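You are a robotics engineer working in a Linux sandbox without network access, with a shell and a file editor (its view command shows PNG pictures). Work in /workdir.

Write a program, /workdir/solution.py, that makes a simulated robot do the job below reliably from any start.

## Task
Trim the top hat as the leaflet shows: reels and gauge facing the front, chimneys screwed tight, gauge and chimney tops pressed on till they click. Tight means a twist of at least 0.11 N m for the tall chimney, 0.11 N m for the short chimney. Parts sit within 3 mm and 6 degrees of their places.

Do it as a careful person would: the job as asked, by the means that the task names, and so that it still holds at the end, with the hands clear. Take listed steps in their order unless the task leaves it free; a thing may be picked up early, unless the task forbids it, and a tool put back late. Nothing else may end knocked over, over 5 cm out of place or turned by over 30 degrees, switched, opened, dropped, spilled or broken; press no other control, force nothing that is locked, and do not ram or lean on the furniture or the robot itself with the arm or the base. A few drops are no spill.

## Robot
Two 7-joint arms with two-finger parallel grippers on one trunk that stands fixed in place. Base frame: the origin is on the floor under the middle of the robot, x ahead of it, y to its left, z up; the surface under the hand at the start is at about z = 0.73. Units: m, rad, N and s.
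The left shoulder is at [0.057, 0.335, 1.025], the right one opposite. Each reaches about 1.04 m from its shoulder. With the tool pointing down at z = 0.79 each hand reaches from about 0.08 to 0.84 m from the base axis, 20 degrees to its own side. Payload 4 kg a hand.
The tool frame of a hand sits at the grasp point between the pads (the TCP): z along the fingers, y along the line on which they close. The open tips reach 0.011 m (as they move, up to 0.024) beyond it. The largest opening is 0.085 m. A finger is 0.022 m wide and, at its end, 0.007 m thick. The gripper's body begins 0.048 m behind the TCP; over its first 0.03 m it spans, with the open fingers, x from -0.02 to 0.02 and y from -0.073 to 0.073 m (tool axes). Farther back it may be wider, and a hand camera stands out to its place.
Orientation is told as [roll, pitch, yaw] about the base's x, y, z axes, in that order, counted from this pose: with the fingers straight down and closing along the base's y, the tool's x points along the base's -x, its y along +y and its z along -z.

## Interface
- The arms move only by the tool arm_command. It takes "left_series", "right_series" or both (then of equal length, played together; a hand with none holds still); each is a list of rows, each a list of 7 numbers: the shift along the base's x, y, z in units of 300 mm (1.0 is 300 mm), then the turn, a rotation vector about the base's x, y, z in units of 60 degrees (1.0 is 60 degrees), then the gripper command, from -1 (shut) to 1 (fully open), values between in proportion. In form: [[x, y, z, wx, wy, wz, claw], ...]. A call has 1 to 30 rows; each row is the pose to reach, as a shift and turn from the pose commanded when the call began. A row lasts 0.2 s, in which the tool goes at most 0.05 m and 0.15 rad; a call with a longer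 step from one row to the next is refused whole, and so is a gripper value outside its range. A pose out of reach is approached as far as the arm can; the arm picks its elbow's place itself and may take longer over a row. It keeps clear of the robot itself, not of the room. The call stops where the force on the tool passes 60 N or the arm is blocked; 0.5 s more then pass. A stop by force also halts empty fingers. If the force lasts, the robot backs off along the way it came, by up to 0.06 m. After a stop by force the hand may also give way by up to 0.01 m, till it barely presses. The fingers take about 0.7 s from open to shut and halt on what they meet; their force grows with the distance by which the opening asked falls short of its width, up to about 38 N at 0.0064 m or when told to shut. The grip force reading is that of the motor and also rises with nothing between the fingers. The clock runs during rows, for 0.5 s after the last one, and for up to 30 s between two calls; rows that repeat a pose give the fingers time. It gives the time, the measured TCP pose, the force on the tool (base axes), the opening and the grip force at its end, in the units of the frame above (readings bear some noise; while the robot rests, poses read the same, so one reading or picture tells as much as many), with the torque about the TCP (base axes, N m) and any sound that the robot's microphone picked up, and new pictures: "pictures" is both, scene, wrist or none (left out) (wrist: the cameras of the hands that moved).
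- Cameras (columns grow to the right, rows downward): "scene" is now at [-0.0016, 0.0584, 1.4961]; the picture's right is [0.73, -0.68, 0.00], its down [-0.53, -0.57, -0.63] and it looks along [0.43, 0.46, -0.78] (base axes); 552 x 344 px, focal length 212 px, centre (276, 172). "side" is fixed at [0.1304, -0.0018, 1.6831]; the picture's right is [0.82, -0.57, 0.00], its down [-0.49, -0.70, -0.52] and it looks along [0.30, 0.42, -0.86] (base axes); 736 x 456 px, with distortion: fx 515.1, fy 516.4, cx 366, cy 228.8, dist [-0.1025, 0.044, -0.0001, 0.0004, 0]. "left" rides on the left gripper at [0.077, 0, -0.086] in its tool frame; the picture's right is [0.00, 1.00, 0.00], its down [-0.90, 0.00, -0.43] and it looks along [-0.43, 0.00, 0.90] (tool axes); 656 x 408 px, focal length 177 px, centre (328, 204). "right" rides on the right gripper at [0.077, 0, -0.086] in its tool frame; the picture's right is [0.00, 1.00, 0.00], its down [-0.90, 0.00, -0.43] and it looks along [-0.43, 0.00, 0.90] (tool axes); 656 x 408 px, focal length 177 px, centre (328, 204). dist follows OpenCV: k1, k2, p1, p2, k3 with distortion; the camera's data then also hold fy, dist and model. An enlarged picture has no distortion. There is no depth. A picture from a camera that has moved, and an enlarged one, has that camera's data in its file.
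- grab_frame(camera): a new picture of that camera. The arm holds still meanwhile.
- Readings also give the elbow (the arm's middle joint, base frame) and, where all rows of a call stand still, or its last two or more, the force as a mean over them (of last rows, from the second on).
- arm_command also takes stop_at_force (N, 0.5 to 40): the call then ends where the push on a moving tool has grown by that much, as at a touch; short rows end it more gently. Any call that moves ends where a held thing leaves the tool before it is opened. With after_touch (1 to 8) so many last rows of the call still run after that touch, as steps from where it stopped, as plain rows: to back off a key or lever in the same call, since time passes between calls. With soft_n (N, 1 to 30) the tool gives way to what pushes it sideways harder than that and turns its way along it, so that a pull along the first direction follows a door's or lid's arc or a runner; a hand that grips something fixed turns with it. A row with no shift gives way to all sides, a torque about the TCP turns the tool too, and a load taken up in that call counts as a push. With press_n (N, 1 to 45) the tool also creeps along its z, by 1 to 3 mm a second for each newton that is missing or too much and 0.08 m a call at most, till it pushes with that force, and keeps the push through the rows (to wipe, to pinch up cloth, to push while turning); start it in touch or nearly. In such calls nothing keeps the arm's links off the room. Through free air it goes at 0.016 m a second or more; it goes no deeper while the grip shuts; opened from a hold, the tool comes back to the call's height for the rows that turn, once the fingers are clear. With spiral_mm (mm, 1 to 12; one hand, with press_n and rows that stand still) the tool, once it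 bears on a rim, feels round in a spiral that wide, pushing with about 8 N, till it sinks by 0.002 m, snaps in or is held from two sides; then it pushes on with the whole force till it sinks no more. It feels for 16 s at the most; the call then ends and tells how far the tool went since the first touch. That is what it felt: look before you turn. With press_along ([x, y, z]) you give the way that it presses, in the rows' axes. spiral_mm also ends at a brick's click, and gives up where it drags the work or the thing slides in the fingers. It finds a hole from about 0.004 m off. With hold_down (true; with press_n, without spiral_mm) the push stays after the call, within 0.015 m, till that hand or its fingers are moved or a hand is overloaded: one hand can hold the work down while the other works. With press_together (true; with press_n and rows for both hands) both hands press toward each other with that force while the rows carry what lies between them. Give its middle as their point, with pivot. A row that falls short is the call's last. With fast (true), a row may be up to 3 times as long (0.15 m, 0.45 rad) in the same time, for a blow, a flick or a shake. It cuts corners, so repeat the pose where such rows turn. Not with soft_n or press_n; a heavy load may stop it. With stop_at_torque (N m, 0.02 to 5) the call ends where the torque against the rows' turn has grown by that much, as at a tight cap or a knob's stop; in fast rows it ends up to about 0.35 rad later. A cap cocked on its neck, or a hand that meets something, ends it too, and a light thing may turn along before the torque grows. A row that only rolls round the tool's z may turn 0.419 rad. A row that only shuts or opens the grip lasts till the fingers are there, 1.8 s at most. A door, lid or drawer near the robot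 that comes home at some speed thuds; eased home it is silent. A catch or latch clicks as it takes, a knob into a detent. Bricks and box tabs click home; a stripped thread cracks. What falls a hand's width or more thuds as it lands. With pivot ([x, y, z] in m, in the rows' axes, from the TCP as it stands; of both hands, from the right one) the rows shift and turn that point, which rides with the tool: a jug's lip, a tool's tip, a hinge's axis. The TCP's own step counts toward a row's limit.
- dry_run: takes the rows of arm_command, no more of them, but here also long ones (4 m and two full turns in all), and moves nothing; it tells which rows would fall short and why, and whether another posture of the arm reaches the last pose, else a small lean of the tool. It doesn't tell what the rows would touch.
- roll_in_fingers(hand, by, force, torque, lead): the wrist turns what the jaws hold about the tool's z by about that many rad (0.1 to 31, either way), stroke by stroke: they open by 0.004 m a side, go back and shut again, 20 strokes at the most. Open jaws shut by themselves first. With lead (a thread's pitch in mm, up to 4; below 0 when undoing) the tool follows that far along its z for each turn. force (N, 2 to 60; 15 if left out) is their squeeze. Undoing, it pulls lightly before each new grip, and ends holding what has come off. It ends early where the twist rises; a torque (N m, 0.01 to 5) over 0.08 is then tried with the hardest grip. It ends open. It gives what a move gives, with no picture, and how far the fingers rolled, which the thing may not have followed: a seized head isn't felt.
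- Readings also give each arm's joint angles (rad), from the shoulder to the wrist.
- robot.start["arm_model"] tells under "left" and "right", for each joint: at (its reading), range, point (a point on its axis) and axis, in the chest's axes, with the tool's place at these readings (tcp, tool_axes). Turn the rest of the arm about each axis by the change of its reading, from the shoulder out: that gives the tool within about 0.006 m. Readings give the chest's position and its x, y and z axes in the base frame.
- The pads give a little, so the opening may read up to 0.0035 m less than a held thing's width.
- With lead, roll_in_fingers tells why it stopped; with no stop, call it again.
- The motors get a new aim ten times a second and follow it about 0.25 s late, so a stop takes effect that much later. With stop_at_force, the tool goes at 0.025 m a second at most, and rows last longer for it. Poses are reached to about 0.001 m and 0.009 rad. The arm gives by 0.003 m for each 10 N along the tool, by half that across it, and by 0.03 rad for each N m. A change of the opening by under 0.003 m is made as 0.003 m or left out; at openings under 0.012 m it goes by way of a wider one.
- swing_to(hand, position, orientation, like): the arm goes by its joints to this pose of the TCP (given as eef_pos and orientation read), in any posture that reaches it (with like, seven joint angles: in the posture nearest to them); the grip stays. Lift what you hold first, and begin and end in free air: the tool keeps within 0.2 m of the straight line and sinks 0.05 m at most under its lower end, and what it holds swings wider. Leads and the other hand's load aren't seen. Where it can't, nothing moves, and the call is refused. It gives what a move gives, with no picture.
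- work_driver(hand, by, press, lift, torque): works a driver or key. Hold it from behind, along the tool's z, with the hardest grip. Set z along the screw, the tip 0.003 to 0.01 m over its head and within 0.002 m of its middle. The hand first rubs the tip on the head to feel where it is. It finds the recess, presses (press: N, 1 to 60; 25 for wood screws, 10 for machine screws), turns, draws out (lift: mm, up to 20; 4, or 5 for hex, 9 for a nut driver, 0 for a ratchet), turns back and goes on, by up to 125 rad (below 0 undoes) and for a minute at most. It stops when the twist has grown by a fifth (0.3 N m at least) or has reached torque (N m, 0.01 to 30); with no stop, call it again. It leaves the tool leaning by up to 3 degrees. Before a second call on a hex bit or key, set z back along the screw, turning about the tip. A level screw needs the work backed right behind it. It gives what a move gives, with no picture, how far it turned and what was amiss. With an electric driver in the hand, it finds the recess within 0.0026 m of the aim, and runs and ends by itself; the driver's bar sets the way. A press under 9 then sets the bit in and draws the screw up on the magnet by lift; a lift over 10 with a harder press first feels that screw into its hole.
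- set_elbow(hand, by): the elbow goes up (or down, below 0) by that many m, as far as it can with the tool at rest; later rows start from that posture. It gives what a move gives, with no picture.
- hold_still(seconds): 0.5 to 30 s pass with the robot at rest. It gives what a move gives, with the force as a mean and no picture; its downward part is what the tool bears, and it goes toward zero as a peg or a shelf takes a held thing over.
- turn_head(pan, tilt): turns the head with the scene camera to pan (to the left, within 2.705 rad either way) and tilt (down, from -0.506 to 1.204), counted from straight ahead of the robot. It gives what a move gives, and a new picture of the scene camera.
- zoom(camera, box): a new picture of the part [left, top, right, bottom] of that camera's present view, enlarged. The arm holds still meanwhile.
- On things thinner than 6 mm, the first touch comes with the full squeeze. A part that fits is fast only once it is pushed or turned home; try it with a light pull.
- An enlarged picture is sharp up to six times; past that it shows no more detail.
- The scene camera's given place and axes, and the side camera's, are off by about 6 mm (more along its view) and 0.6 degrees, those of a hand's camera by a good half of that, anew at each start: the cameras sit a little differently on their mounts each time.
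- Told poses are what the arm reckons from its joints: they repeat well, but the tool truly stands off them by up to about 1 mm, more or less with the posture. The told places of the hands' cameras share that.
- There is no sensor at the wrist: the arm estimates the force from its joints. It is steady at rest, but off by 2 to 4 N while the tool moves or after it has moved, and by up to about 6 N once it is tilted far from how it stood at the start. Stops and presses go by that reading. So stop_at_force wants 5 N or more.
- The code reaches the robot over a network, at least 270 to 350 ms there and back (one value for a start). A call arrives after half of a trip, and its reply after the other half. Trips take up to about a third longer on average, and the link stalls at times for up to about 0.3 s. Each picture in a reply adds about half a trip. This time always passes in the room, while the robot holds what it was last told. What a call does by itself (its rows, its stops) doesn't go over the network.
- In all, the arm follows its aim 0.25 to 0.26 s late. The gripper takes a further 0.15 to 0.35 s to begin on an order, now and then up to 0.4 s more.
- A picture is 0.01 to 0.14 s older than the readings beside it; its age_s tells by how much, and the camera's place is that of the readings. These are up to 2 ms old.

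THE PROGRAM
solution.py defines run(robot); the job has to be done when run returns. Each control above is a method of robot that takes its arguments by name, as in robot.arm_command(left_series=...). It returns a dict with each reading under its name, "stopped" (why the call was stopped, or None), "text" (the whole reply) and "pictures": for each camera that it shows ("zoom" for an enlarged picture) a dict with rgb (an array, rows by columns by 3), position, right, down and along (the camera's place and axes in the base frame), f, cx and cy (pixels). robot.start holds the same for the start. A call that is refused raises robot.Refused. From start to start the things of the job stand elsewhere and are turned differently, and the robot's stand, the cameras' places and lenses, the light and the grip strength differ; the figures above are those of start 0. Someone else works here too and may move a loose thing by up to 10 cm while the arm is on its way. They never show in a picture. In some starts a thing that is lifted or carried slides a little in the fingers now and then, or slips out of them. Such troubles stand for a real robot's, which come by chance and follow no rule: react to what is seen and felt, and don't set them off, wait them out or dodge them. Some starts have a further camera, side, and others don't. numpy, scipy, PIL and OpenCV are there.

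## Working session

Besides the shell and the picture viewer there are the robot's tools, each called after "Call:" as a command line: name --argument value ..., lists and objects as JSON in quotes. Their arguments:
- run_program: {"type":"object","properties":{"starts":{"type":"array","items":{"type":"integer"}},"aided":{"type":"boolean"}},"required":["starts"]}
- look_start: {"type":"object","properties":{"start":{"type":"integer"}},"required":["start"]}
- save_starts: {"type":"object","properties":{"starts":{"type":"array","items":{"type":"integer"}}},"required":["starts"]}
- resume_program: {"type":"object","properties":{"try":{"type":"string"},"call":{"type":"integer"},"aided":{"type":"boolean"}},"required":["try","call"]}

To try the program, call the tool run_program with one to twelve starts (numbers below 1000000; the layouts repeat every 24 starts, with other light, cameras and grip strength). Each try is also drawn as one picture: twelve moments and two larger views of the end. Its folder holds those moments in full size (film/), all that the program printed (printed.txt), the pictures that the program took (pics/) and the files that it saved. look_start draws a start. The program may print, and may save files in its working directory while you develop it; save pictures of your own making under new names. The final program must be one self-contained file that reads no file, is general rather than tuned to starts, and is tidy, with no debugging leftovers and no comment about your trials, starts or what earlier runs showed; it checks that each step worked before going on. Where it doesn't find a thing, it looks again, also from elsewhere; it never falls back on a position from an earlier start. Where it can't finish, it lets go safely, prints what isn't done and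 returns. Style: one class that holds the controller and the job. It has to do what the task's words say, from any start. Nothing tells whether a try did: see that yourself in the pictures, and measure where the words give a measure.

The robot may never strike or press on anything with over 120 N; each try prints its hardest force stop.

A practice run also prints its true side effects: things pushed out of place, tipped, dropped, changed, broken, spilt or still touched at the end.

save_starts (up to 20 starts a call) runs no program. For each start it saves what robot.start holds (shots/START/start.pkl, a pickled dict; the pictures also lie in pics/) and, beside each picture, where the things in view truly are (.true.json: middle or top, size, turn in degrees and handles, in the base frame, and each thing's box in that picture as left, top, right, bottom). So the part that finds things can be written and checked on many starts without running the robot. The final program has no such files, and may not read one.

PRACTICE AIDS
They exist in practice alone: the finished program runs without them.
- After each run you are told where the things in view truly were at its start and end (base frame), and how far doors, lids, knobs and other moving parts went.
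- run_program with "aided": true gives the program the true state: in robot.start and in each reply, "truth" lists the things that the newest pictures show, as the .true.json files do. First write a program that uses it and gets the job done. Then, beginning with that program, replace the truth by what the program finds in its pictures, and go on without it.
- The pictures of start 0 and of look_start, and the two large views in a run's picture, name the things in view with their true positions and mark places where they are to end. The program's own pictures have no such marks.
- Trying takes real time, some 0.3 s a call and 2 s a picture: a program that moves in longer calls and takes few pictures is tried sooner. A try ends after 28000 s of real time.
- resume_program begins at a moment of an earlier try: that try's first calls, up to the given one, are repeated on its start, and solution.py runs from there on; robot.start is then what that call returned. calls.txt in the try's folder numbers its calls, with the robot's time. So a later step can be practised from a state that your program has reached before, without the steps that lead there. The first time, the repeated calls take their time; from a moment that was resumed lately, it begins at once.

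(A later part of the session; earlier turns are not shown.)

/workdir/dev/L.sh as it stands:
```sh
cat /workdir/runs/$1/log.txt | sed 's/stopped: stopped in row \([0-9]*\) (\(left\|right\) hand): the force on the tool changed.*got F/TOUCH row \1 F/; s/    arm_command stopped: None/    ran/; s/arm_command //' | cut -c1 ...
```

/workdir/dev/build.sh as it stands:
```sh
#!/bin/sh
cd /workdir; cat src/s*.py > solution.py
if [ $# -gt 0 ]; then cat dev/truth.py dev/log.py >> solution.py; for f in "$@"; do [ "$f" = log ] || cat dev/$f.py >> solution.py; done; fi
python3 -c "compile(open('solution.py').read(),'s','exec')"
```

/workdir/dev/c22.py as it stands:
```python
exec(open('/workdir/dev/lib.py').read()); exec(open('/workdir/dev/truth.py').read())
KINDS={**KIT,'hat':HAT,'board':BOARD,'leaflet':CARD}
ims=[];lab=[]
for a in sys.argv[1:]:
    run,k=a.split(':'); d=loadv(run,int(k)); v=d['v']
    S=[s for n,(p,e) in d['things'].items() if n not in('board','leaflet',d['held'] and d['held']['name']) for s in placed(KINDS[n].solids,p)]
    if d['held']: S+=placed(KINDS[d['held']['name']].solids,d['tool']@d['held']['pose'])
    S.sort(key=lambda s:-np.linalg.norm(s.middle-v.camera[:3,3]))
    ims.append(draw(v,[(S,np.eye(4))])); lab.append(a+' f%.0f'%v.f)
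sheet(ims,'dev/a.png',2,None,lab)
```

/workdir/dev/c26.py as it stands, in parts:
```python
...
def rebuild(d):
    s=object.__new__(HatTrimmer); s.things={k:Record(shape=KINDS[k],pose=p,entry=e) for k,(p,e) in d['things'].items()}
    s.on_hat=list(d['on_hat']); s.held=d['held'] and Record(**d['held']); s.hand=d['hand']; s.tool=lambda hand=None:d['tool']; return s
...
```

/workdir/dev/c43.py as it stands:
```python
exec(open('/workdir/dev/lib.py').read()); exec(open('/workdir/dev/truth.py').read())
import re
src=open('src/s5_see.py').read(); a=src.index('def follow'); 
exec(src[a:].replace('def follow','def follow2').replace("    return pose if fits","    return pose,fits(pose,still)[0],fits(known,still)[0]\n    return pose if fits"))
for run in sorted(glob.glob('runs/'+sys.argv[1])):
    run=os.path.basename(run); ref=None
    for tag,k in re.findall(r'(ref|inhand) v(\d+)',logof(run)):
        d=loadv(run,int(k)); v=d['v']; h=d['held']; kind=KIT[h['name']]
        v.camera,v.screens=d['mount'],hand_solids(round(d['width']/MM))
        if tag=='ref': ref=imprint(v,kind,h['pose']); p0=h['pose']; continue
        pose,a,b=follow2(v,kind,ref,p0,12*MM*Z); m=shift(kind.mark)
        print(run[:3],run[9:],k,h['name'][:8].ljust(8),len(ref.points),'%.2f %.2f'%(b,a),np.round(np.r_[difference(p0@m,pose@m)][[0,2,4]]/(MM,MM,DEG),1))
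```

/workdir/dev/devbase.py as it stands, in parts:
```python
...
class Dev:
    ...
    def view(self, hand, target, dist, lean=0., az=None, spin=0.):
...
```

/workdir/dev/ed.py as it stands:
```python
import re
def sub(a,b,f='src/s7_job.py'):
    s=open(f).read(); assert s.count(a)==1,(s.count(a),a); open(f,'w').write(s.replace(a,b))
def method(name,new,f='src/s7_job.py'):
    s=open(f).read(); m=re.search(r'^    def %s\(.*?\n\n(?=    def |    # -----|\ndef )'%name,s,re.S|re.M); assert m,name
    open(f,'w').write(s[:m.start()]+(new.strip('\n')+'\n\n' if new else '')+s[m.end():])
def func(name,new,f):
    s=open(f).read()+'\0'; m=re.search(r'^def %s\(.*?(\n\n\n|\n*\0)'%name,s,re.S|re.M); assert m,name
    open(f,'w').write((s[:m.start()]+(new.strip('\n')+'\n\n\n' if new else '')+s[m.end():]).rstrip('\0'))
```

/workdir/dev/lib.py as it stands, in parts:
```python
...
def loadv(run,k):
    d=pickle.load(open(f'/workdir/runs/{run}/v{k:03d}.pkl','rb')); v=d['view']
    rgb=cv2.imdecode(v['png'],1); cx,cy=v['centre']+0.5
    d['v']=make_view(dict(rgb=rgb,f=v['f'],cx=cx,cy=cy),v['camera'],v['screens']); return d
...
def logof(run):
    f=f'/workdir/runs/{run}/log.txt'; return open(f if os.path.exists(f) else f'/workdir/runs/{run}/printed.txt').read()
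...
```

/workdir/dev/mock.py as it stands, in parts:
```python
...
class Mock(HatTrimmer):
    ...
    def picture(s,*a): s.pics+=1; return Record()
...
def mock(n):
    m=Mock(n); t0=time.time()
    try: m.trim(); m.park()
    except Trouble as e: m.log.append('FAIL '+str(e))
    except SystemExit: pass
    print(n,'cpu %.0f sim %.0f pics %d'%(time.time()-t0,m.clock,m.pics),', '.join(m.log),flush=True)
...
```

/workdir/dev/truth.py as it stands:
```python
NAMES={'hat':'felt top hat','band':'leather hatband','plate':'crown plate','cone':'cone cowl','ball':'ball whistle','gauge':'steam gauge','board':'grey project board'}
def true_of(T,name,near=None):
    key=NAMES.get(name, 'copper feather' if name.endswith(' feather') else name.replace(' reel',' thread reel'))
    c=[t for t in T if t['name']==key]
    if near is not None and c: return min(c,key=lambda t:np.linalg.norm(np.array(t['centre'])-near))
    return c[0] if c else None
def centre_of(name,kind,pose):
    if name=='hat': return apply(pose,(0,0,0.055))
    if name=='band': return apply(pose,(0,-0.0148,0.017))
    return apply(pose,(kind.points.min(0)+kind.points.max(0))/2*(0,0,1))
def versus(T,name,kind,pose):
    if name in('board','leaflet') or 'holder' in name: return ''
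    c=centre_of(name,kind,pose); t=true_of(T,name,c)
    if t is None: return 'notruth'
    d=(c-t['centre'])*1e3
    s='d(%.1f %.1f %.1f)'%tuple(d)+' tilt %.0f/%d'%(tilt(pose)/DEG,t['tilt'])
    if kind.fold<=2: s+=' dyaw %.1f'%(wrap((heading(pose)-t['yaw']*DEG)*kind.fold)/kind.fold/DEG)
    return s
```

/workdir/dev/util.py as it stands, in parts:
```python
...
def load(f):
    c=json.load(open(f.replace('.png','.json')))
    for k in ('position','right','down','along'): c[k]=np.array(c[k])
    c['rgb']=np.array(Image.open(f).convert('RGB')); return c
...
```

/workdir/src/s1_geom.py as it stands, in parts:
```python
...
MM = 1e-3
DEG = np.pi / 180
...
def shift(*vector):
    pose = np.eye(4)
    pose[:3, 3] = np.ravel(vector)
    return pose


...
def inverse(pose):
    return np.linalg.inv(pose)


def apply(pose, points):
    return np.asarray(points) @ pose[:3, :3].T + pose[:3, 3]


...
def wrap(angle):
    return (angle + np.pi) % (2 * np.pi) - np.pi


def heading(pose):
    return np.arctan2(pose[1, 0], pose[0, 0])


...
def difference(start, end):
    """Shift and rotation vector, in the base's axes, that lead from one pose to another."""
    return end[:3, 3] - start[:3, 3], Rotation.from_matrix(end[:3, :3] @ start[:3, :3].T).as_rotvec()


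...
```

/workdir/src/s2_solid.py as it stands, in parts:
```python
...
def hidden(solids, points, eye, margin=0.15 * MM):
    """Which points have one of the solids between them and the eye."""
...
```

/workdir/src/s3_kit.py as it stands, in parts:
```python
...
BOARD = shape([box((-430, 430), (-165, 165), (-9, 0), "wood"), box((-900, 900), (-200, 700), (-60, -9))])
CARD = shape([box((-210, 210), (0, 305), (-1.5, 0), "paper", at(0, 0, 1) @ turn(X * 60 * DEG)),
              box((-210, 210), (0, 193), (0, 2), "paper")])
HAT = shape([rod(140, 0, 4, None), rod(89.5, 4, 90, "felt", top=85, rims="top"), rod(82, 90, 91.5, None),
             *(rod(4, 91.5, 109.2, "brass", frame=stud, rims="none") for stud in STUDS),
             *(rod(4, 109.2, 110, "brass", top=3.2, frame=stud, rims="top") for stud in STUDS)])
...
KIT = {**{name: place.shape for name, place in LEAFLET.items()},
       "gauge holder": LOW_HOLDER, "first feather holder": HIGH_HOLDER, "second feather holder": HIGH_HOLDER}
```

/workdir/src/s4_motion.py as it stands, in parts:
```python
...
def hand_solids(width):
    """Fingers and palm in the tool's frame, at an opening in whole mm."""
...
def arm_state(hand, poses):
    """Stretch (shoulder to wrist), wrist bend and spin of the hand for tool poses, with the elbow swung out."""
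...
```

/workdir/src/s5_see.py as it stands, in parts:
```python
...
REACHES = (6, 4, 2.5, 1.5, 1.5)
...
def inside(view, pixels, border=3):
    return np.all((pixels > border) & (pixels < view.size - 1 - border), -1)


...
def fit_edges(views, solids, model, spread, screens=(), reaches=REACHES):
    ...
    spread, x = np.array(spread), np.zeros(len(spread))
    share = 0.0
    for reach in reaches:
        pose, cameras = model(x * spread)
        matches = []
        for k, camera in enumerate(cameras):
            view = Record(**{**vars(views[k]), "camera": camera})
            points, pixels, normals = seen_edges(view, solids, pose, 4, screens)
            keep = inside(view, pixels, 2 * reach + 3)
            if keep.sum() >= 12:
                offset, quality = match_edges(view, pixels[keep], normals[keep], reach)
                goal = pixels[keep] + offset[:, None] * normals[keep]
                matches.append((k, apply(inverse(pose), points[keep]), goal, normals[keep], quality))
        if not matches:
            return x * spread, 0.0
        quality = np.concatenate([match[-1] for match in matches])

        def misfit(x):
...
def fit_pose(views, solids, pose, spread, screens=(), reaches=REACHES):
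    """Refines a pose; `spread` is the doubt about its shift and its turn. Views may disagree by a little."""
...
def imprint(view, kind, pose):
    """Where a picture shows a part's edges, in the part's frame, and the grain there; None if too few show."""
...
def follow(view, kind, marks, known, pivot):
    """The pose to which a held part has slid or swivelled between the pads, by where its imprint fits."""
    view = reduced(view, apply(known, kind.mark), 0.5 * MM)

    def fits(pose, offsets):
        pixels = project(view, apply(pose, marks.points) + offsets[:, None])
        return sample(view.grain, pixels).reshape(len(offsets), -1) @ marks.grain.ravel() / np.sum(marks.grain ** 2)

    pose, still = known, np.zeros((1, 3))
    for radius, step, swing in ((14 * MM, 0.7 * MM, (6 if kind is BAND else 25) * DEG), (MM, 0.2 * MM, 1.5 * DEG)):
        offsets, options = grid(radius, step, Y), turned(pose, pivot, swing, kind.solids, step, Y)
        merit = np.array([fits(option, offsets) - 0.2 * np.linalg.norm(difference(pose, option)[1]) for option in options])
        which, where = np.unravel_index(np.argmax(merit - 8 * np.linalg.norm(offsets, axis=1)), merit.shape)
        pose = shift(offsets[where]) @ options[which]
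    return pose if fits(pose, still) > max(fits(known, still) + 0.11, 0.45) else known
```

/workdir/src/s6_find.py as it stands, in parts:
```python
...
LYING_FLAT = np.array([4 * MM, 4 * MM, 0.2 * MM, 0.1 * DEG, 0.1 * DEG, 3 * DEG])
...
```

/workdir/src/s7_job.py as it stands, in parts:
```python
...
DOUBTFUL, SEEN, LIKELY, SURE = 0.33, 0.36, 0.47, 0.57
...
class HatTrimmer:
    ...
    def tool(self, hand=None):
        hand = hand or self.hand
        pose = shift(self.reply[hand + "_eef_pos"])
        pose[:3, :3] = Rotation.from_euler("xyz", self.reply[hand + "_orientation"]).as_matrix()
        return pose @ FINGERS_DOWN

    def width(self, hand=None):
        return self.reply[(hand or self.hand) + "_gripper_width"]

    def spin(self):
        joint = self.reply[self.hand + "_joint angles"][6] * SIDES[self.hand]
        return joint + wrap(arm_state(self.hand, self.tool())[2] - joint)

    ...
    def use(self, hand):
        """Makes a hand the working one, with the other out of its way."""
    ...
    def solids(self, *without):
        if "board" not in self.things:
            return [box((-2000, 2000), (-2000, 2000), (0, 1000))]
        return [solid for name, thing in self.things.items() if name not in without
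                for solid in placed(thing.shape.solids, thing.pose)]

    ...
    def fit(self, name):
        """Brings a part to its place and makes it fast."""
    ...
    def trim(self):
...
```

View /workdir/dev/a.png

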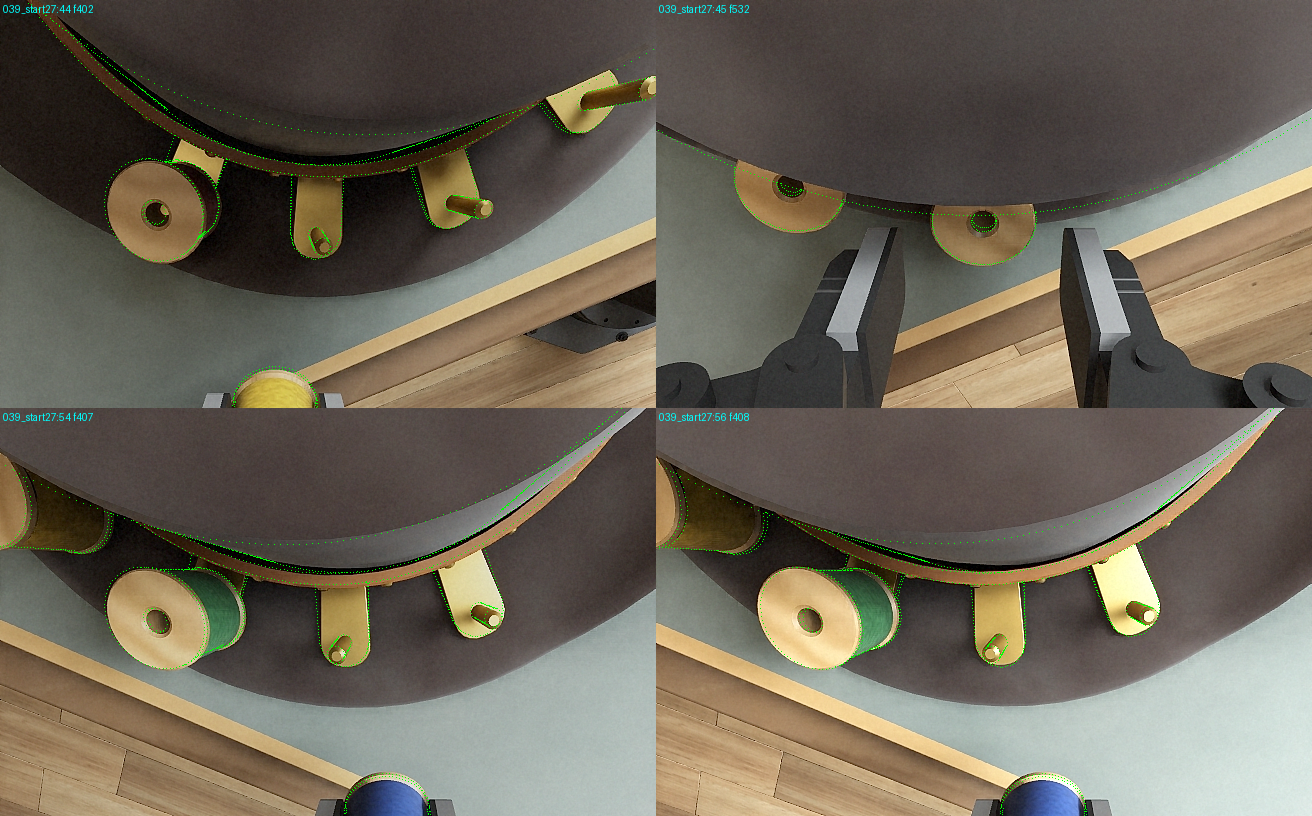

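```bash
cd /workdir; python3 - <<'E'
exec(open('/workdir/dev/ed.py').read())
sub("keep = inside(view, pixels, 2 * reach + 3)","keep = inside(view, pixels, 2 * reach + 3)\n            keep[keep] = view.gradient[np.int32(pixels[keep, 1]), np.int32(pixels[keep, 0]), 2] > 0",'src/s5_see.py')
s=open('dev/c43.py').read().replace("    return pose if fits","    return pose if fits").replace("        pose,a,b=follow2","        if not ref: ref=imprint(v,kind,p0); print(k,'no ref'); continue\n        pose,a,b=follow2")
open('dev/c43.py','w').write(s)
E
sh dev/L.sh 039_start27 150 | grep "ref v"; OMP_NUM_THREADS=1 python3 dev/c43.py '039*' | awk '{printf "%-62s%s", $0, (NR%2?"":"\n")}'; python3 dev/c22.py 039_start27:52 039_start27:53
```

```text
[70|222]   ref v32  true-est tool [-0.5 -0.4 -0.1] tilt 0/0
[85|253]   ref v37  true-est tool [ 0.5 -0.3  0.2] tilt 0/0
[100|278]   ref v42  true-est tool [-0.1 -0.   0.1] tilt 1/0
[115|302]   ref v47  true-est tool [0.1 0.1 0.1] tilt 0/0
[130|325]   ref v52  true-est tool [2.  0.  0.1] tilt 1/0
[159|368]   ref v61  true-est tool [ 0.5 -0.   0.1] tilt 0/0
[174|392]   ref v66  true-est tool [ 0.9 -0.1 -0.2] tilt 0/0
039 27 33 band     751 0.77 0.94 [-0.4  0.8 -0.5]             039 27 38 red reel 512 1.12 1.12 [0. 0. 0.]                   
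039 27 43 yellow r 412 1.04 1.04 [0. 0. 0.]                   039 27 48 green re 413 0.83 0.84 [-0.4  0.6  0. ]             
039 27 53 blue ree 385 0.91 0.92 [0.2 0.  0. ]                039 27 55 blue ree 385 0.91 0.92 [0.2 0.  0. ]                
039 27 57 blue ree 385 0.53 0.55 [-0.9  0.4 -2.3]             039 27 58 blue ree 385 0.53 0.54 [-0.  -0.  -0.8]             
039 27 62 purple r 408 0.89 0.93 [ 0.7 -0.5  0.7]             039 27 67 plate    790 1.04 1.04 [0. 0. 0.]                   
039 30 36 band     747 0.38 1.01 [-2.5  5.2 -2.6]             039 30 41 red reel 407 1.07 1.10 [ 0.7 -0.5  0.7]             
039 32 33 band     754 0.47 0.89 [-1.5  3.  -1.5]             039 32 38 red reel 426 1.08 1.08 [0. 0. 0.]                   
039 32 43 yellow r 401 1.01 1.01 [0. 0. 0.]                   039 32 48 green re 405 0.93 0.94 [-0.2  0.4  0. ]             
039 32 53 blue ree 359 0.84 0.85 [0.2 0.  0. ]                039 32 55 blue ree 359 0.85 0.86 [0.2 0.  0. ]                
039 32 60 purple r 380 0.79 0.83 [0.  0.5 0. ]                039 32 62 purple r 380 0.79 0.83 [0.2 0.3 0. ]                
039 32 67 plate    1049 1.05 1.05 [0. 0. 0.]                  039 32 72 short ch 636 0.98 0.98 [0. 0. 0.]                   
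039 32 75 short ch 649 0.99 1.00 [-0.1  0.  -0.7]             039 32 82 tall chi 849 0.80 0.81 [0.1 0.2 0.4]                
039 32 91 cone     246 0.88 0.91 [-0.6  0.9  0.7]             039 32 97 ball     145 0.93 0.93 [ 0.  -0.2  0. ]             
039 32 103 gauge    308 0.72 0.81 [ 1.8 -0.2  4.1]            109 no ref                                                    
039 32 115 left fea 650 0.92 0.92 [ 0.6 -0.2  0.6]            039 35 26 band     759 0.84 0.99 [-0.5  1.  -0.6]             
039 35 31 red reel 470 1.18 1.20 [-0.2  0.7  0. ]             039 35 36 yellow r 424 0.96 0.96 [ 0.2 -0.2  0. ]             
039 35 41 green re 458 1.02 1.02 [0. 0. 0.]                   039 35 46 blue ree 487 0.94 1.03 [-1.4  0.  -3.8]             
039 35 49 blue ree 391 0.99 1.00 [ 0.2 -0.   0.7]             039 35 54 purple r 379 0.98 1.03 [ 0.7 -0.2  1.5]             
039 35 59 plate    1157 1.01 1.01 [0.  0.2 0. ]               039 35 64 short ch 500 1.11 1.11 [0. 0. 0.]                   
039 35 67 short ch 546 0.98 0.98 [-0.2  0.2  0. ]             039 35 74 tall chi 574 0.98 0.98 [0. 0. 0.]                   
039 35 81 cone     255 0.87 0.90 [-0.7  0.7  0. ]             039 35 83 cone     255 0.33 0.75 [-0.4 -0.1 -7.1]             
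039 35 89 ball     183 0.85 0.86 [0.  0.  0.7]                
```

View /workdir/dev/a.png

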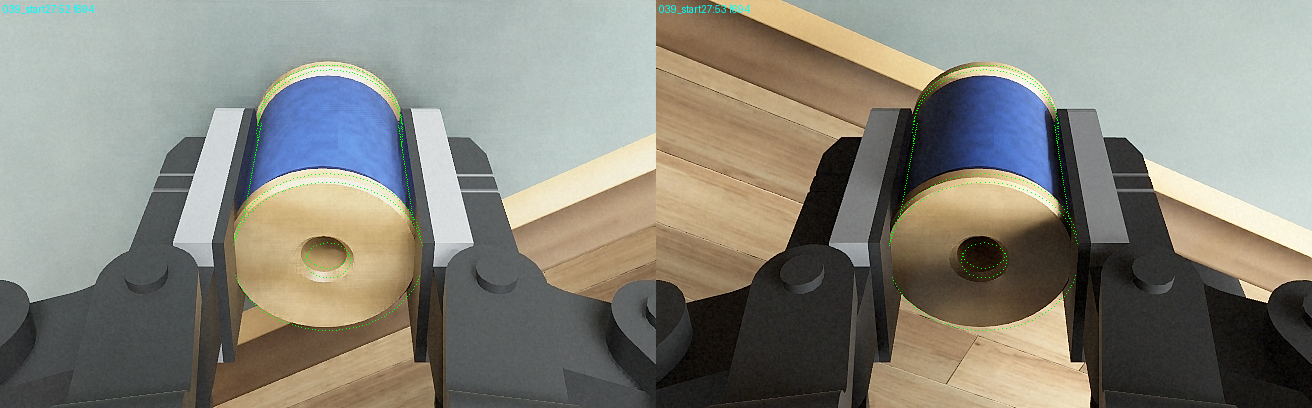

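```bash
cd /workdir; cat > dev/c47.py <<'E'
exec(open('/workdir/dev/c26.py').read().split("if __name__")[0])
E0=[];E1=[]
for run in sorted(glob.glob('runs/'+sys.argv[1])):
    run=os.path.basename(run)
    for k in re.findall(r'ref v(\d+)',logof(run)):
        d=loadv(run,int(k)); v=d['v']; h=d['held']; name=h['name']; kind=KIT[name]; T=d['tool']; P=T@h['pose']
        if 'on_hat' not in d: continue
        s=rebuild(d); 
        t=true_of(d['truth'],name,centre_of(name,kind,P))
        if not t: continue
        Q,sh=fit_pose([v],kind.solids,P,LYING_FLAT/3,s.solids('board',name),(4,2.5,1.5,1.5))
        e=[(t['centre']-centre_of(name,kind,p))@T[:3,:3]*1e3 for p in (P,Q)]; m=shift(kind.mark); dd,w=difference(P@m,Q@m)
        E0.append(e[0]);E1.append(e[1])
        print(run[:3],run[9:].ljust(2),k.ljust(3),name[:6].ljust(6),'%.2f'%sh,'moved',np.round(dd@T[:3,:3]*1e3,1),'%.1f'%(w[2]/DEG),'err',np.round(e[0],1),np.round(e[1],1), '%.1f %.1f'%tuple(wrap((heading(p)-t['yaw']*DEG)*kind.fold)/kind.fold/DEG for p in (P,Q)) if kind.fold<3 else '')
print(np.sqrt(np.mean(np.square(E0),0)),np.sqrt(np.mean(np.square(E1),0)))
E
OMP_NUM_THREADS=1 python3 dev/c47.py '03[6-9]*'
```

```text
036 1  83  cone   0.75 moved [-0.5  0.4 -0. ] -0.0 err [0.6 0.2 0. ] [ 1.1 -0.2  0. ] 
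036 1  89  ball   0.54 moved [-0.3  0.2  0. ] 0.0 err [1.2 0.4 0.3] [1.6 0.2 0.3] 
036 1  95  gauge  0.65 moved [-1.1  0.3 -0. ] -0.0 err [0.6 0.  0. ] [ 1.8 -0.3  0. ] 0.4 0.3
036 1  100 gauge  0.48 moved [-0.7  0.  -0.1] 0.0 err [ 0.4 -0.2 -0.4] [ 1.1 -0.2 -0.2] 0.1 0.1
036 1  107 gauge  0.51 moved [-0.6  0.  -0.1] -0.0 err [0.2 0.1 0.6] [0.8 0.1 0.7] 0.4 0.4
037 2  65  short  0.64 moved [-0.1 -0.7 -0. ] -0.0 err [1.2 0.5 0.3] [1.3 1.2 0.3] 
037 2  72  tall c 0.69 moved [-0.6 -0.8 -0.2] -0.0 err [1.  0.4 0.2] [1.6 1.2 0.4] 
037 2  81  cone   0.87 moved [-0.1 -0.5 -0. ] -0.0 err [1.6 0.2 0.4] [1.7 0.7 0.4] 
037 2  87  ball   0.58 moved [-0.4 -0.5 -0.1] -0.0 err [ 2.  -0.3  0.8] [2.5 0.2 0.9] 
037 2  93  gauge  0.52 moved [-0.4 -0.5 -0.1] -0.0 err [ 1.6 -0.3  0.4] [2.  0.2 0.5] 0.2 0.2
038 9  25  band   0.75 moved [0.5 0.1 0.2] 0.3 err [ 1.3 -0.3  0.5] [ 0.7 -0.4  0.3] -0.2 0.1
038 9  30  plate  0.85 moved [ 0.4 -0.1  0. ] -0.0 err [1.  0.4 0.5] [0.7 0.5 0.5] 0.0 -0.0
038 9  35  gauge  0.79 moved [-0.8 -0.  -0. ] 0.0 err [ 0.9 -0.1 -0. ] [ 1.7 -0.1 -0. ] 0.2 0.2
038 9  42  right  0.59 moved [0.2 0.2 0. ] 0.0 err [ 2.2  0.7 -0. ] [ 2.   0.5 -0. ] 0.4 0.4
038 9  47  left f 0.60 moved [-0.1 -0.  -0. ] 0.1 err [ 2.   0.3 -0. ] [ 2.1  0.3 -0. ] 0.3 0.4
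039 27 32  band   0.69 moved [-0.6 -0.4 -0.2] 0.2 err [-0.5 -0.4 -0.1] [ 0.1 -0.   0.1] -1.0 -0.8
039 27 37  red re 0.79 moved [-0.2 -0.4 -0. ] -0.0 err [ 0.5 -0.3  0.2] [0.6 0.1 0.2] 
039 27 42  yellow 0.62 moved [-0.7 -0.3 -0. ] 0.0 err [-0.1 -0.   0.1] [0.7 0.2 0.1] 
039 27 47  green  0.66 moved [-0.3 -0.1 -0. ] -0.0 err [0.1 0.1 0.1] [0.4 0.2 0.1] 
039 27 52  blue r 0.70 moved [ 0.7 -0.2  0. ] 0.0 err [2.  0.  0.1] [1.3 0.2 0.1] 
039 27 61  purple 0.68 moved [-0.4 -0.3 -0. ] -0.0 err [ 0.5 -0.   0.1] [1.  0.3 0.1] 
039 27 66  plate  0.81 moved [-0.3 -0.2 -0.1] -0.0 err [ 0.9 -0.1 -0.2] [ 1.2  0.2 -0.1] 0.2 0.2
039 30 35  band   0.76 moved [ 0.1 -0.3  0.1] 0.1 err [-0.1 -0.3  0. ] [-0.3  0.  -0. ] -0.1 -0.0
039 30 40  red re 0.55 moved [0.1 0.  0. ] -0.0 err [ 0.9 -0.2  0.1] [ 0.8 -0.2  0.1] 
039 30 45  yellow 0.75 moved [-0.3  0.1 -0.1] -0.0 err [-0.1  0.1  0.1] [0.2 0.  0.2] 
039 32 32  band   0.60 moved [-0.2  0.3 -0.1] -0.2 err [0.8 0.2 0.3] [ 1.  -0.1  0.4] -0.1 -0.3
039 32 37  red re 0.79 moved [ 0.3 -0.3  0.1] -0.0 err [1.5 0.4 0.5] [1.2 0.6 0.4] 
039 32 42  yellow 0.61 moved [-0.6 -0.3 -0. ] -0.0 err [ 0.6 -0.5  0.1] [ 1.2 -0.2  0.1] 
039 32 47  green  0.55 moved [-0.5 -0.3 -0. ] -0.0 err [ 0.3 -0.7  0.1] [ 0.8 -0.4  0.1] 
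039 32 52  blue r 0.63 moved [ 0.3 -0.1 -0. ] -0.0 err [ 2.  -0.   0.1] [1.6 0.1 0.1] 
039 32 59  purple 0.60 moved [ 0.7 -0.1  0. ] -0.0 err [ 3.3 -0.4  0.1] [ 2.5 -0.4  0.1] 
039 32 66  plate  0.80 moved [-0.  -0.2 -0. ] -0.3 err [ 0.9 -0.1 -0.3] [ 0.9 -0.  -0.3] 0.1 -0.2
039 32 71  short  0.59 moved [-0.4 -0.3  0. ] -0.1 err [ 1.8 -0.5 -0.2] [ 2.1 -0.3 -0.2] 
039 32 74  short  0.69 moved [ 0.7  0.2 -0.4] -0.3 err [ 2.3 -0.2  0.6] [ 1.6 -0.4  0.9] 
039 32 81  tall c 0.66 moved [-0.4 -0.4 -0.1] 0.0 err [ 0.9 -0.2  0.3] [1.3 0.2 0.4] 
039 32 90  cone   0.72 moved [-0.4 -0.2 -0.1] -0.0 err [ 1.2 -0.5  0.3] [ 1.6 -0.3  0.4] 
039 32 96  ball   0.48 moved [-0.4 -0.2 -0.1] 0.0 err [1.  0.  0.5] [1.3 0.2 0.6] 
039 32 102 gauge  0.41 moved [-0.2 -0.2 -0.1] -0.0 err [ 1.1 -0.6  0.7] [ 1.3 -0.4  0.8] 0.0 0.0
039 32 108 right  0.21 moved [0.2 0.  0.1] 0.0 err [-1.  -0.  -0.3] [-1.1 -0.1 -0.3] -0.2 -0.2
039 32 114 left f 0.56 moved [-0.4  0.1 -0. ] -0.0 err [-0.  -0.1  0.1] [ 0.4 -0.2  0.1] -0.1 -0.1
039 35 25  band   0.69 moved [ 0.4 -0.3  0.2] 0.2 err [ 0.2 -0.7  0.1] [-0.2 -0.4 -0.1] -0.3 -0.0
039 35 30  red re 0.71 moved [ 0.1 -0.   0. ] -0.0 err [-0.1  0.3 -0.1] [-0.1  0.3 -0.1] 
039 35 35  yellow 0.81 moved [-0.5 -0.3 -0.1] -0.0 err [-0.9  0.  -0.3] [-0.3  0.3 -0.1] 
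039 35 40  green  0.77 moved [-0.2 -0.2 -0.1] -0.0 err [ 0.2 -0.4  0. ] [ 0.5 -0.2  0.1] 
039 35 45  blue r 0.76 moved [-1.5 -0.1 -0.4] -0.0 err [-0.9  0.4 -0.3] [0.6 0.4 0.1] 
039 35 48  blue r 0.64 moved [-0.2 -0.1 -0. ] -0.0 err [ 0.2  0.1 -0.2] [ 0.4  0.2 -0.2] 
039 35 53  purple 0.66 moved [-0.5 -0.2 -0. ] 0.0 err [-0.3  0.2 -0. ] [ 0.2  0.4 -0. ] 
039 35 58  plate  0.83 moved [-0.  -0.2  0. ] 0.2 err [ 0.5 -0.4  0.5] [ 0.5 -0.1  0.4] -0.4 -0.2
039 35 63  short  0.52 moved [ 0.2 -0.5  0.1] 0.2 err [-0.2  0.4  0.2] [-0.4  0.9  0.1] 
039 35 66  short  0.52 moved [-0.1  0.1 -0.2] 0.2 err [-0.3 -0.  -0.5] [-0.1 -0.1 -0.2] 
039 35 73  tall c 0.60 moved [0.1 0.1 0. ] 0.0 err [ 0.   0.4 -0. ] [-0.1  0.3 -0. ] 
039 35 80  cone   0.83 moved [-0.3 -0.1  0. ] 0.0 err [ 0.4 -0.1 -0. ] [ 0.7 -0.  -0. ] 
039 35 88  ball   0.64 moved [-0.7  0.1 -0. ] 0.0 err [-0.1 -0.2  0.3] [ 0.6 -0.4  0.3] 
[1.1329 0.3212 0.3021] [1.2104 0.3828 0.3336]
```

```bash
cd /workdir; cat > dev/c48.py <<'E'
exec(open('/workdir/dev/c26.py').read().split("if __name__")[0])
for run in sys.argv[1:]:
    for k in re.findall(r'ref v(\d+)',logof(run)):
        d=loadv(run,int(k)); b=loadv(run,int(k)-1); h=d['held']; name=h['name']; kind=KIT[name]; T=d['tool']; P=T@h['pose']
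        c=centre_of(name,kind,P); t=true_of(d['truth'],name,c); t0=true_of(b['truth'],name,c); R=T[:3,:3]
        c0=centre_of(name,kind,d['things'][name][0])
        print(run[9:],k.ljust(3),name[:6].ljust(6),'true moved',np.round(np.subtract(t['centre'],t0['centre'])@R*1e3,1),'true0-est0',np.round((t0['centre']-c0)@R*1e3,1),'est moved',np.round((c-c0)@R*1e3,1),'held',np.round(apply(h['pose'],kind.mark)*1e3,1),t['tilt'],'toolx',np.round(R[:,0],1))
E
OMP_NUM_THREADS=1 python3 dev/c48.py 039_start32 039_start27
```

```text
32 32  band   true moved [0. 0. 0.] true0-est0 [ 0.8 -0.5  0.3] est moved [ 0.  -0.6  0. ] held [99.5 -0.  62.6] 0 toolx [0.9 0.3 0.3]
32 37  red re true moved [ 1.2 -0.7  0.3] true0-est0 [ 0.3 -0.2  0.2] est moved [-0.  -1.3  0. ] held [ 0.4 -0.1 12.5] 0 toolx [ 0.3 -0.9  0.3]
32 42  yellow true moved [0. 0. 0.] true0-est0 [ 0.6 -0.5  0.1] est moved [ 0. -0. -0.] held [-0.   0.1 11.2] 0 toolx [ 0.5 -0.9 -0. ]
32 47  green  true moved [ 0. -1. -0.] true0-est0 [ 0.3 -0.   0.1] est moved [-0.  -0.4 -0. ] held [ 0.1  0.1 11.6] 0 toolx [ 0. -1.  0.]
32 52  blue r true moved [ 1.   0.3 -0. ] true0-est0 [ 1.  -0.5  0.1] est moved [-0.  -0.2  0. ] held [-0.9  0.  12.1] 0 toolx [ 0.3 -1.  -0. ]
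32 59  purple true moved [ 2.2 -0.5  0. ] true0-est0 [ 1.1 -0.4  0.1] est moved [ 0.  -0.5  0. ] held [ 0.1  0.  11.6] 1 toolx [ 0.3 -1.   0. ]
32 66  plate  true moved [ 0.2  0.  -1. ] true0-est0 [ 0.7 -0.6  0.7] est moved [ 0.  -0.5 -0. ] held [-1.1  0.1 20.5] 0 toolx [ 0.6 -0.8  0.2]
32 71  short  true moved [-0.3 -1.   0. ] true0-est0 [ 2.1  0.3 -0.2] est moved [ 0.  -0.1 -0. ] held [ 7.4 -0.1 16. ] 91 toolx [ 1.  -0.3 -0. ]
32 74  short  true moved [ 0.6 -0.7 -0.3] true0-est0 [ 1.7 -0.   0.9] est moved [ 0.  -0.6 -0. ] held [ 1.2 -0.  16.4] 91 toolx [-0.6 -0.6 -0.5]
32 81  tall c true moved [0. 0. 0.] true0-est0 [ 0.9 -0.2  0.3] est moved [-0.  0.  0.] held [4.3 0.  3.8] 0 toolx [ 0.5 -0.8  0.3]
32 90  cone   true moved [ 0.7 -0.7  0.2] true0-est0 [0.5 0.1 0.1] est moved [-0.  -0.1 -0. ] held [-0.  -0.  17.4] 0 toolx [ 0.7 -0.7  0.3]
32 96  ball   true moved [0. 0. 0.] true0-est0 [ 1.  -0.9  0.5] est moved [-0.  -0.9  0. ] held [ 0.2  0.1 18.8] 0 toolx [ 0.3 -0.9  0.3]
32 102 gauge  true moved [0. 0. 0.] true0-est0 [ 1.1 -0.4  0.7] est moved [0.  0.2 0. ] held [-1.6  0.   6.8] 0 toolx [ 0.6 -0.6  0.5]
32 108 right  true moved [-0.6 -0.7 -0.2] true0-est0 [-0.3  0.8 -0. ] est moved [-0.   0.1  0. ] held [-23.8   0.1  72.7] 0 toolx [0.6 0.7 0.3]
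32 114 left f true moved [0. 0. 0.] true0-est0 [-0.  -0.3  0.1] est moved [ 0.  -0.2  0. ] held [-0.2  0.  73.3] 0 toolx [0.7 0.8 0. ]
27 32  band   true moved [-0.9 -0.3 -0.3] true0-est0 [ 0.4 -1.2  0.3] est moved [ 0.  -1.2  0. ] held [99.1 -0.  63.1] 0 toolx [0.9 0.3 0.3]
27 37  red re true moved [0. 0. 0.] true0-est0 [0.5 0.3 0.2] est moved [0.  0.6 0. ] held [-0.2  0.  11.8] 0 toolx [-0.  -1.   0.3]
27 42  yellow true moved [0. 0. 0.] true0-est0 [-0.1 -0.7  0.1] est moved [ 0.  -0.6 -0. ] held [ 0.2  0.  12.3] 1 toolx [ 0.5 -0.9  0. ]
27 47  green  true moved [-0.  1. -0.] true0-est0 [ 0.1 -0.1  0.1] est moved [0.  0.9 0. ] held [-0.4  0.  12.7] 0 toolx [ 0. -1.  0.]
27 52  blue r true moved [ 2.2 -0.4  0. ] true0-est0 [-0.2  0.2  0.1] est moved [-0.  -0.3 -0. ] held [-0.1  0.  12.1] 1 toolx [ 0.3 -1.   0. ]
27 61  purple true moved [0. 0. 0.] true0-est0 [0.5 0.1 0.1] est moved [-0.   0.1  0. ] held [ 0.1  0.  11.9] 0 toolx [ 0.3 -1.   0. ]
27 66  plate  true moved [0.6 1.3 0.1] true0-est0 [ 0.2 -0.7 -0.3] est moved [ 0.   0.7 -0. ] held [ 0.1  0.1 20.8] 0 toolx [ 0.3 -0.9  0.2]
```

```bash
cd /workdir; python3 - <<'E'
exec(open('/workdir/dev/ed.py').read())
method('look_in_hand','''
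    def look_in_hand(self):
        """Measures how the held part sits in the fingers at the first clear look; later, whether it has slid."""
        held, mount = self.held, self.mount[self.hand]
        kind, pose, others = self.things[held.name].shape, self.tool() @ held.pose, self.solids(held.name, "board")
        if hidden(others, apply(pose, kind.points), (self.tool() @ mount)[:3, 3]).mean() > 0.3:
            return
        view = self.picture(apply(pose, kind.points), 0.012)
        if held.imprint:
            view.camera, view.screens = mount, hand_solids(round(self.width() / MM))
            held.pose = follow(view, kind, held.imprint, held.pose, 12 * MM * Z)
            return
        if kind.fold > 2:
            rolled, share = fit_pose([view], kind.solids, pose, LYING_FLAT / 3, others, REACHES[1:])
            if share > LIKELY:
                pose, held.pose = rolled, inverse(self.tool()) @ rolled
        held.imprint = imprint(view, kind, pose)
''')
E
cat > dev/c49.py <<'E'
exec(open('/workdir/dev/mock.py').read().split("if __name__")[0]); 
d=pickle.load(open(glob.glob('runs/039_start35/state_330_*')[0],'rb')); kinds={**KIT,'hat':HAT,'board':BOARD,'leaflet':CARD}
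m=Mock(11); m.things={k:Record(shape=kinds[k],pose=p,entry=e) for k,(p,e) in d['things'].items()}; m.on_hat=d['on_hat']; m.calibrated=d['calibrated']; m.use('left')
t0=time.time(); m.fit('gauge'); print(m.log,time.time()-t0)
E
OMP_NUM_THREADS=1 python3 dev/c49.py; seq 0 11 | OMP_NUM_THREADS=1 xargs -P2 -n1 python3 dev/mock.py | sed 's/ree\?l\?:/:/g' | cut -c1-560
```

```text
['gaue:l 1/0(stop w38) 2s', '!reach[0.565 1.532 3.127]', 'gaue:l 30/60v(stop w38)', 'gaue:l 0/0', 'press:l 0'] 4.880679130554199
0 cpu 11 sim 503 pics 77 band:l 15/15, redl:l 15/15, yell:l 15/15, g:l 0/0, blul:l 0/0, purl:l 0/0, plae:l 0/0, shoy:l 0/0, screw:l 0 sw210 0s, taly:l 0/0, screw:l 0 sw210 0s, hat 0 0 1s, cone:l 0/0, press:l 0, ball:l 0/0, press:l 0, gaue:l 0/0, press:l 0, rigr:l 0/0, lefr:l 10/10v
1 cpu 14 sim 527 pics 80 band:l 20/20, redl:l 15/15, yell:l 15/15, g:l 0/0, blul:l 15/15(stop w28) 3s, blul:l 0/0, purl:l 0/0, plae:l 0/0, shoy:l 31/60v, screw:l 0 sw210 0s, taly:l 0/0, screw:l 0 sw210 0s, hat 0 0 1s, cone:l 0/0, press:l 0, ball:l 0/0, press:l 0, gaue:l 0/0, press:l 0, rigr:l 0/0, lefr:l 10/10v
2 cpu 12 sim 577 pics 85 band:l 20/20, redl:l 0/0, yell:l 0/0, g:l 0/0, blul:l 0/0, purl:l 0/0, plae:l 10/10, shoy:l 15/15, screw:l 15 sw135 0s, taly:l 15/15, screw:l 15 sw90 0s, hat 0 24 1s, cone:l 15/15, press:l 10, ball:l 15/15, press:l 10, gaue:l 15/15, press:l 10, rigr:r 20/20, lefr:r 0/0(stop w2), lefr:l 40/40
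3 cpu 12 sim 602 pics 87 band:l 50/50(stop w3), band:l 20/20, redl:l 15/15, yell:l 0/0, g:l 0/0, blul:l 0/0, purl:l 0/0, plae:l 10/10, shoy:l 15/15, screw:r 15 sw135 0s, taly:r 15/15, screw:r 30 sw105 0s, hat 0 24 1s, cone:r 15/15, press:r 20, ball:r 15/15, press:r 10, gaue:r 10/10, press:r 10, rigr:r 10/10, lefr:r 0/0(stop w2), lefr:l 40/40
4 cpu 12 sim 588 pics 85 band:l 40/40, redl:l 30/30, yell:l 0/0, g:l 0/0, blul:l 0/0, purl:l 0/0, plae:l 10/10, shoy:l 15/15, screw:l 30 sw105 0s, taly:l 30/30, screw:l 30 sw90 0s, hat 0 24 1s, cone:l 30/30, press:l 20, ball:l 15/15, press:l 20, gaue:l 30/30, press:l 10, rigr:r 30/30, lefr:r 0/0(stop w2), lefr:l 40/40
5 cpu 12 sim 591 pics 85 band:l 25/25, redl:l 15/15, yell:l 0/0, g:l 0/0, blul:l 0/0, purl:l 0/0, plae:r 20/20, shoy:r 15/15, screw:l 15 sw105 0s, taly:l 15/15, screw:l 30 sw105 0s, hat 0 24 1s, cone:l 15/15, press:l 20, ball:l 15/15, press:l 20, gaue:l 30/30, press:l 10, rigr:r 20/20, lefr:r 0/0(stop w2), lefr:l 40/40
6 cpu 12 sim 520 pics 79 band:l 20/20(stop w57), band:l 20/20, redl:l 0/0, yell:l 15/15, g:l 0/0, blul:l 0/0, purl:l 0/0, plae:l 0/0, shoy:l 0/0, screw:l 0 sw210 0s, taly:l 0/0, screw:l 0 sw210 0s, hat 0 0 1s, cone:l 17/45v, press:l 0, ball:l 15/15, press:l 0, gaue:l 0/0, press:l 0, rigr:l 0/0, lefr:l 10/10v
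7 cpu 15 sim 550 pics 82 band:l 20/20(stop w57), band:l 15/15, redl:l 15/15, yell:l 15/15, g:l 15/15, blul:l 15/15(stop w28) 3s, blul:l 0/0, purl:l 0/0, plae:l 0/0, shoy:l 0/0, screw:l 0 sw210 0s, taly:l 0/0, screw:l 0 sw210 0s, hat 0 0 1s, cone:l 30/30, press:l 0, ball:l 0/0, press:l 0, gaue:l 0/0, press:l 0, rigr:l 0/0, lefr:l 10/10v
8 cpu 14 sim 609 pics 90 band:l 30/30(stop w3), band:l 20/20, redl:l 15/15, yell:l 0/0, g:l 0/0, blul:l 0/0, purl:l 0/0, plae:l 10/10, shoy:l 1/1(stop w28) 2s, shoy:l 31/60v, screw:l 15 sw105 0s, taly:l 15/15, screw:l 30 sw105 0s, hat 0 24 0s, cone:l 15/15, press:l 20, ball:l 15/15, press:l 20, gaue:l 30/30, press:l 10, rigr:r 20/20, lefr:r 0/0(stop w2), lefr:l 40/40
9 cpu 20 sim 520 pics 79 band:l 15/15(stop w57), band:l 20/20, redl:l 15/15, yell:l 15/15, g:l 0/0, blul:l 0/0, purl:l 0/0, plae:l 0/0, shoy:l 0/0, screw:l 0 sw210 0s, taly:l 0/0, screw:l 0 sw210 0s, hat 0 0 1s, cone:l 15/15, travel 4s, travel 4s, press:l 0, ball:l 0/0, press:l 0, gaue:l 0/0, press:l 0, rigr:l 0/0, lefr:l 10/10v
10 cpu 13 sim 643 pics 87 band:l 40/40(stop w3), band:l 20/20, redl:l 15/15, yell:l 0/0, g:l 0/0, blul:l 0/0, purl:l 0/0, plae:r 20/20, !reach[0.724 2.122 2.006], shoy:r 15/15, screw:r 15 sw105 0s, taly:r 30/30, screw:r 30 sw75 0s, hat 0 24 1s, cone:l 30/30, press:l 20, ball:r 15/15, press:r 20, gaue:r 20/20, press:l 10, rigr:r 20/20, lefr:r 0/0(stop w2), lefr:l 40/40
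11 cpu 15 sim 561 pics 84 band:l 20/20, redl:l 15/15, yell:l 15/15, g:l 15/15, blul:l 15/15, purl:l 0/0, plae:l 0/0, shoy:l 34/60v, screw:l 0 sw210 0s, taly:l 0/0, screw:l 0 sw210 0s, hat 0 0 1s, cone:l 0/0, press:l 0, ball:l 0/0, press:l 0, gaue:l 0/0(stop w38) 2s, gaue:l 30/60v(stop w38), gaue:l 0/0, press:l 0, rigr:l 0/0, lefr:l 10/10
```

```bash
cd /workdir; cat >> dev/c49.py <<'E'
import traceback
class M2(Mock):
    def call(s,name,**a):
        n=len(s.log); a0=arm_state(s.hand,s.tool()); sp=s.spin(); r=super().call(name,**a)
        if len(s.log)>n: print(s.log[-1],[f.name for f in traceback.extract_stack()][-7:],np.round(a0,2),sp,np.round(arm_state(s.hand,s.tool()),2))
        return r
m=M2(11); m.things={k:Record(shape=kinds[k],pose=p,entry=e) for k,(p,e) in d['things'].items()}; m.on_hat=d['on_hat']; m.calibrated=d['calibrated']; m.use('left'); m.fit('gauge')
m=M2(10); m.trim()
print({k:[(j['range']) for j in v['joints']] for k,v in m.robot.start['arm_model'].items() if isinstance(v,dict) and 'joints' in v})
E
OMP_NUM_THREADS=1 python3 dev/c49.py
```

```text
['gaue:l 1/0(stop w38) 3s', '!reach[0.565 1.532 3.127]', 'gaue:l 30/60v(stop w38)', 'gaue:l 0/0', 'press:l 0'] 5.9486682415008545
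!reach[0.566 1.533 3.129] ['<lambda>', 'press', 'press', 'travel', 'travel', 'play', 'call'] [0.57 1.55 3.07] -3.208466357367015 [ 0.42  0.97 -0.36]
!reach[0.724 2.122 2.006] ['pick', 'take_hold', 'take_hold', 'travel', 'travel', 'play', 'call'] [0.49 1.62 1.5 ] 1.4999994822835696 [0.69 1.61 2.33]
{}
```

```bash
cd /workdir; sed -i "s/m.on_hat=d\['on_hat'\]/m.on_hat=list(d['on_hat'])/g; /^m=M2(10)/d; /^print({k/d" dev/c49.py; echo "print(str(m.robot.start['arm_model'])[:900])" >> dev/c49.py; OMP_NUM_THREADS=1 python3 dev/c49.py
```

```text
['gaue:l 1/0(stop w38) 2s', '!reach[0.565 1.532 3.127]', 'gaue:l 30/60v(stop w38)', 'gaue:l 0/0', 'press:l 0'] 5.229051351547241
!reach[0.565 1.532 3.127] ['pick', 'take_hold', 'take_hold', 'travel', 'travel', 'play', 'call'] [0.57 1.55 3.07] -3.208466357367015 [ 0.45  1.01 -0.86]
{'left': {'at': [-0.03002, 0.43162, 0.69656, 1.40412, -0.27367, 1.40464, -2.41588], 'range': [[-3.05433, 3.05433], [-2.19911, 2.19911], [-3.05433, 3.05433], [0.03491, 2.53073], [-3.05433, 3.05433], [-2.04204, 2.04204], [-3.05433, 3.05433]], 'point': [[0.06, 0.33, -0.1284], [0.0598, 0.3354, 0.0], [0.1476, 0.3444, 0.1911], [0.2394, 0.3423, 0.3805], [0.3969, 0.474, 0.3442], [0.4751, 0.5433, 0.3267], [0.475, 0.5434, 0.1592]], 'axis': [[0.0, 0.0, -1.0], [-0.03, 0.9996, 0.0], [0.4181, 0.0126, 0.9083], [-0.6056, 0.7492, 0.2684], [0.7371, 0.6552, -0.1657], [-0.6641, 0.7476, 0.0019], [-0.0015, 0.0011, -1.0]], 'slides': [False, False, False, False, False, False, False], 'tcp': [0.4748, 0.5435, 0.0172], 'tool_axes': [[-1.0, -0.0006, 0.0015], [-0.0006, 1.0, 0.0011], [-0.0015, 0.0011, -1.0]]}, 'right': {'at': [0.80966, 0.38903, -0.0075, 1.45438, 0.00297, 1.29818, 2.3246], 'range': [[-3.05433, 3.05433
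```

```bash
cd /workdir; dev/build.sh log
```

```text
(no output)
```

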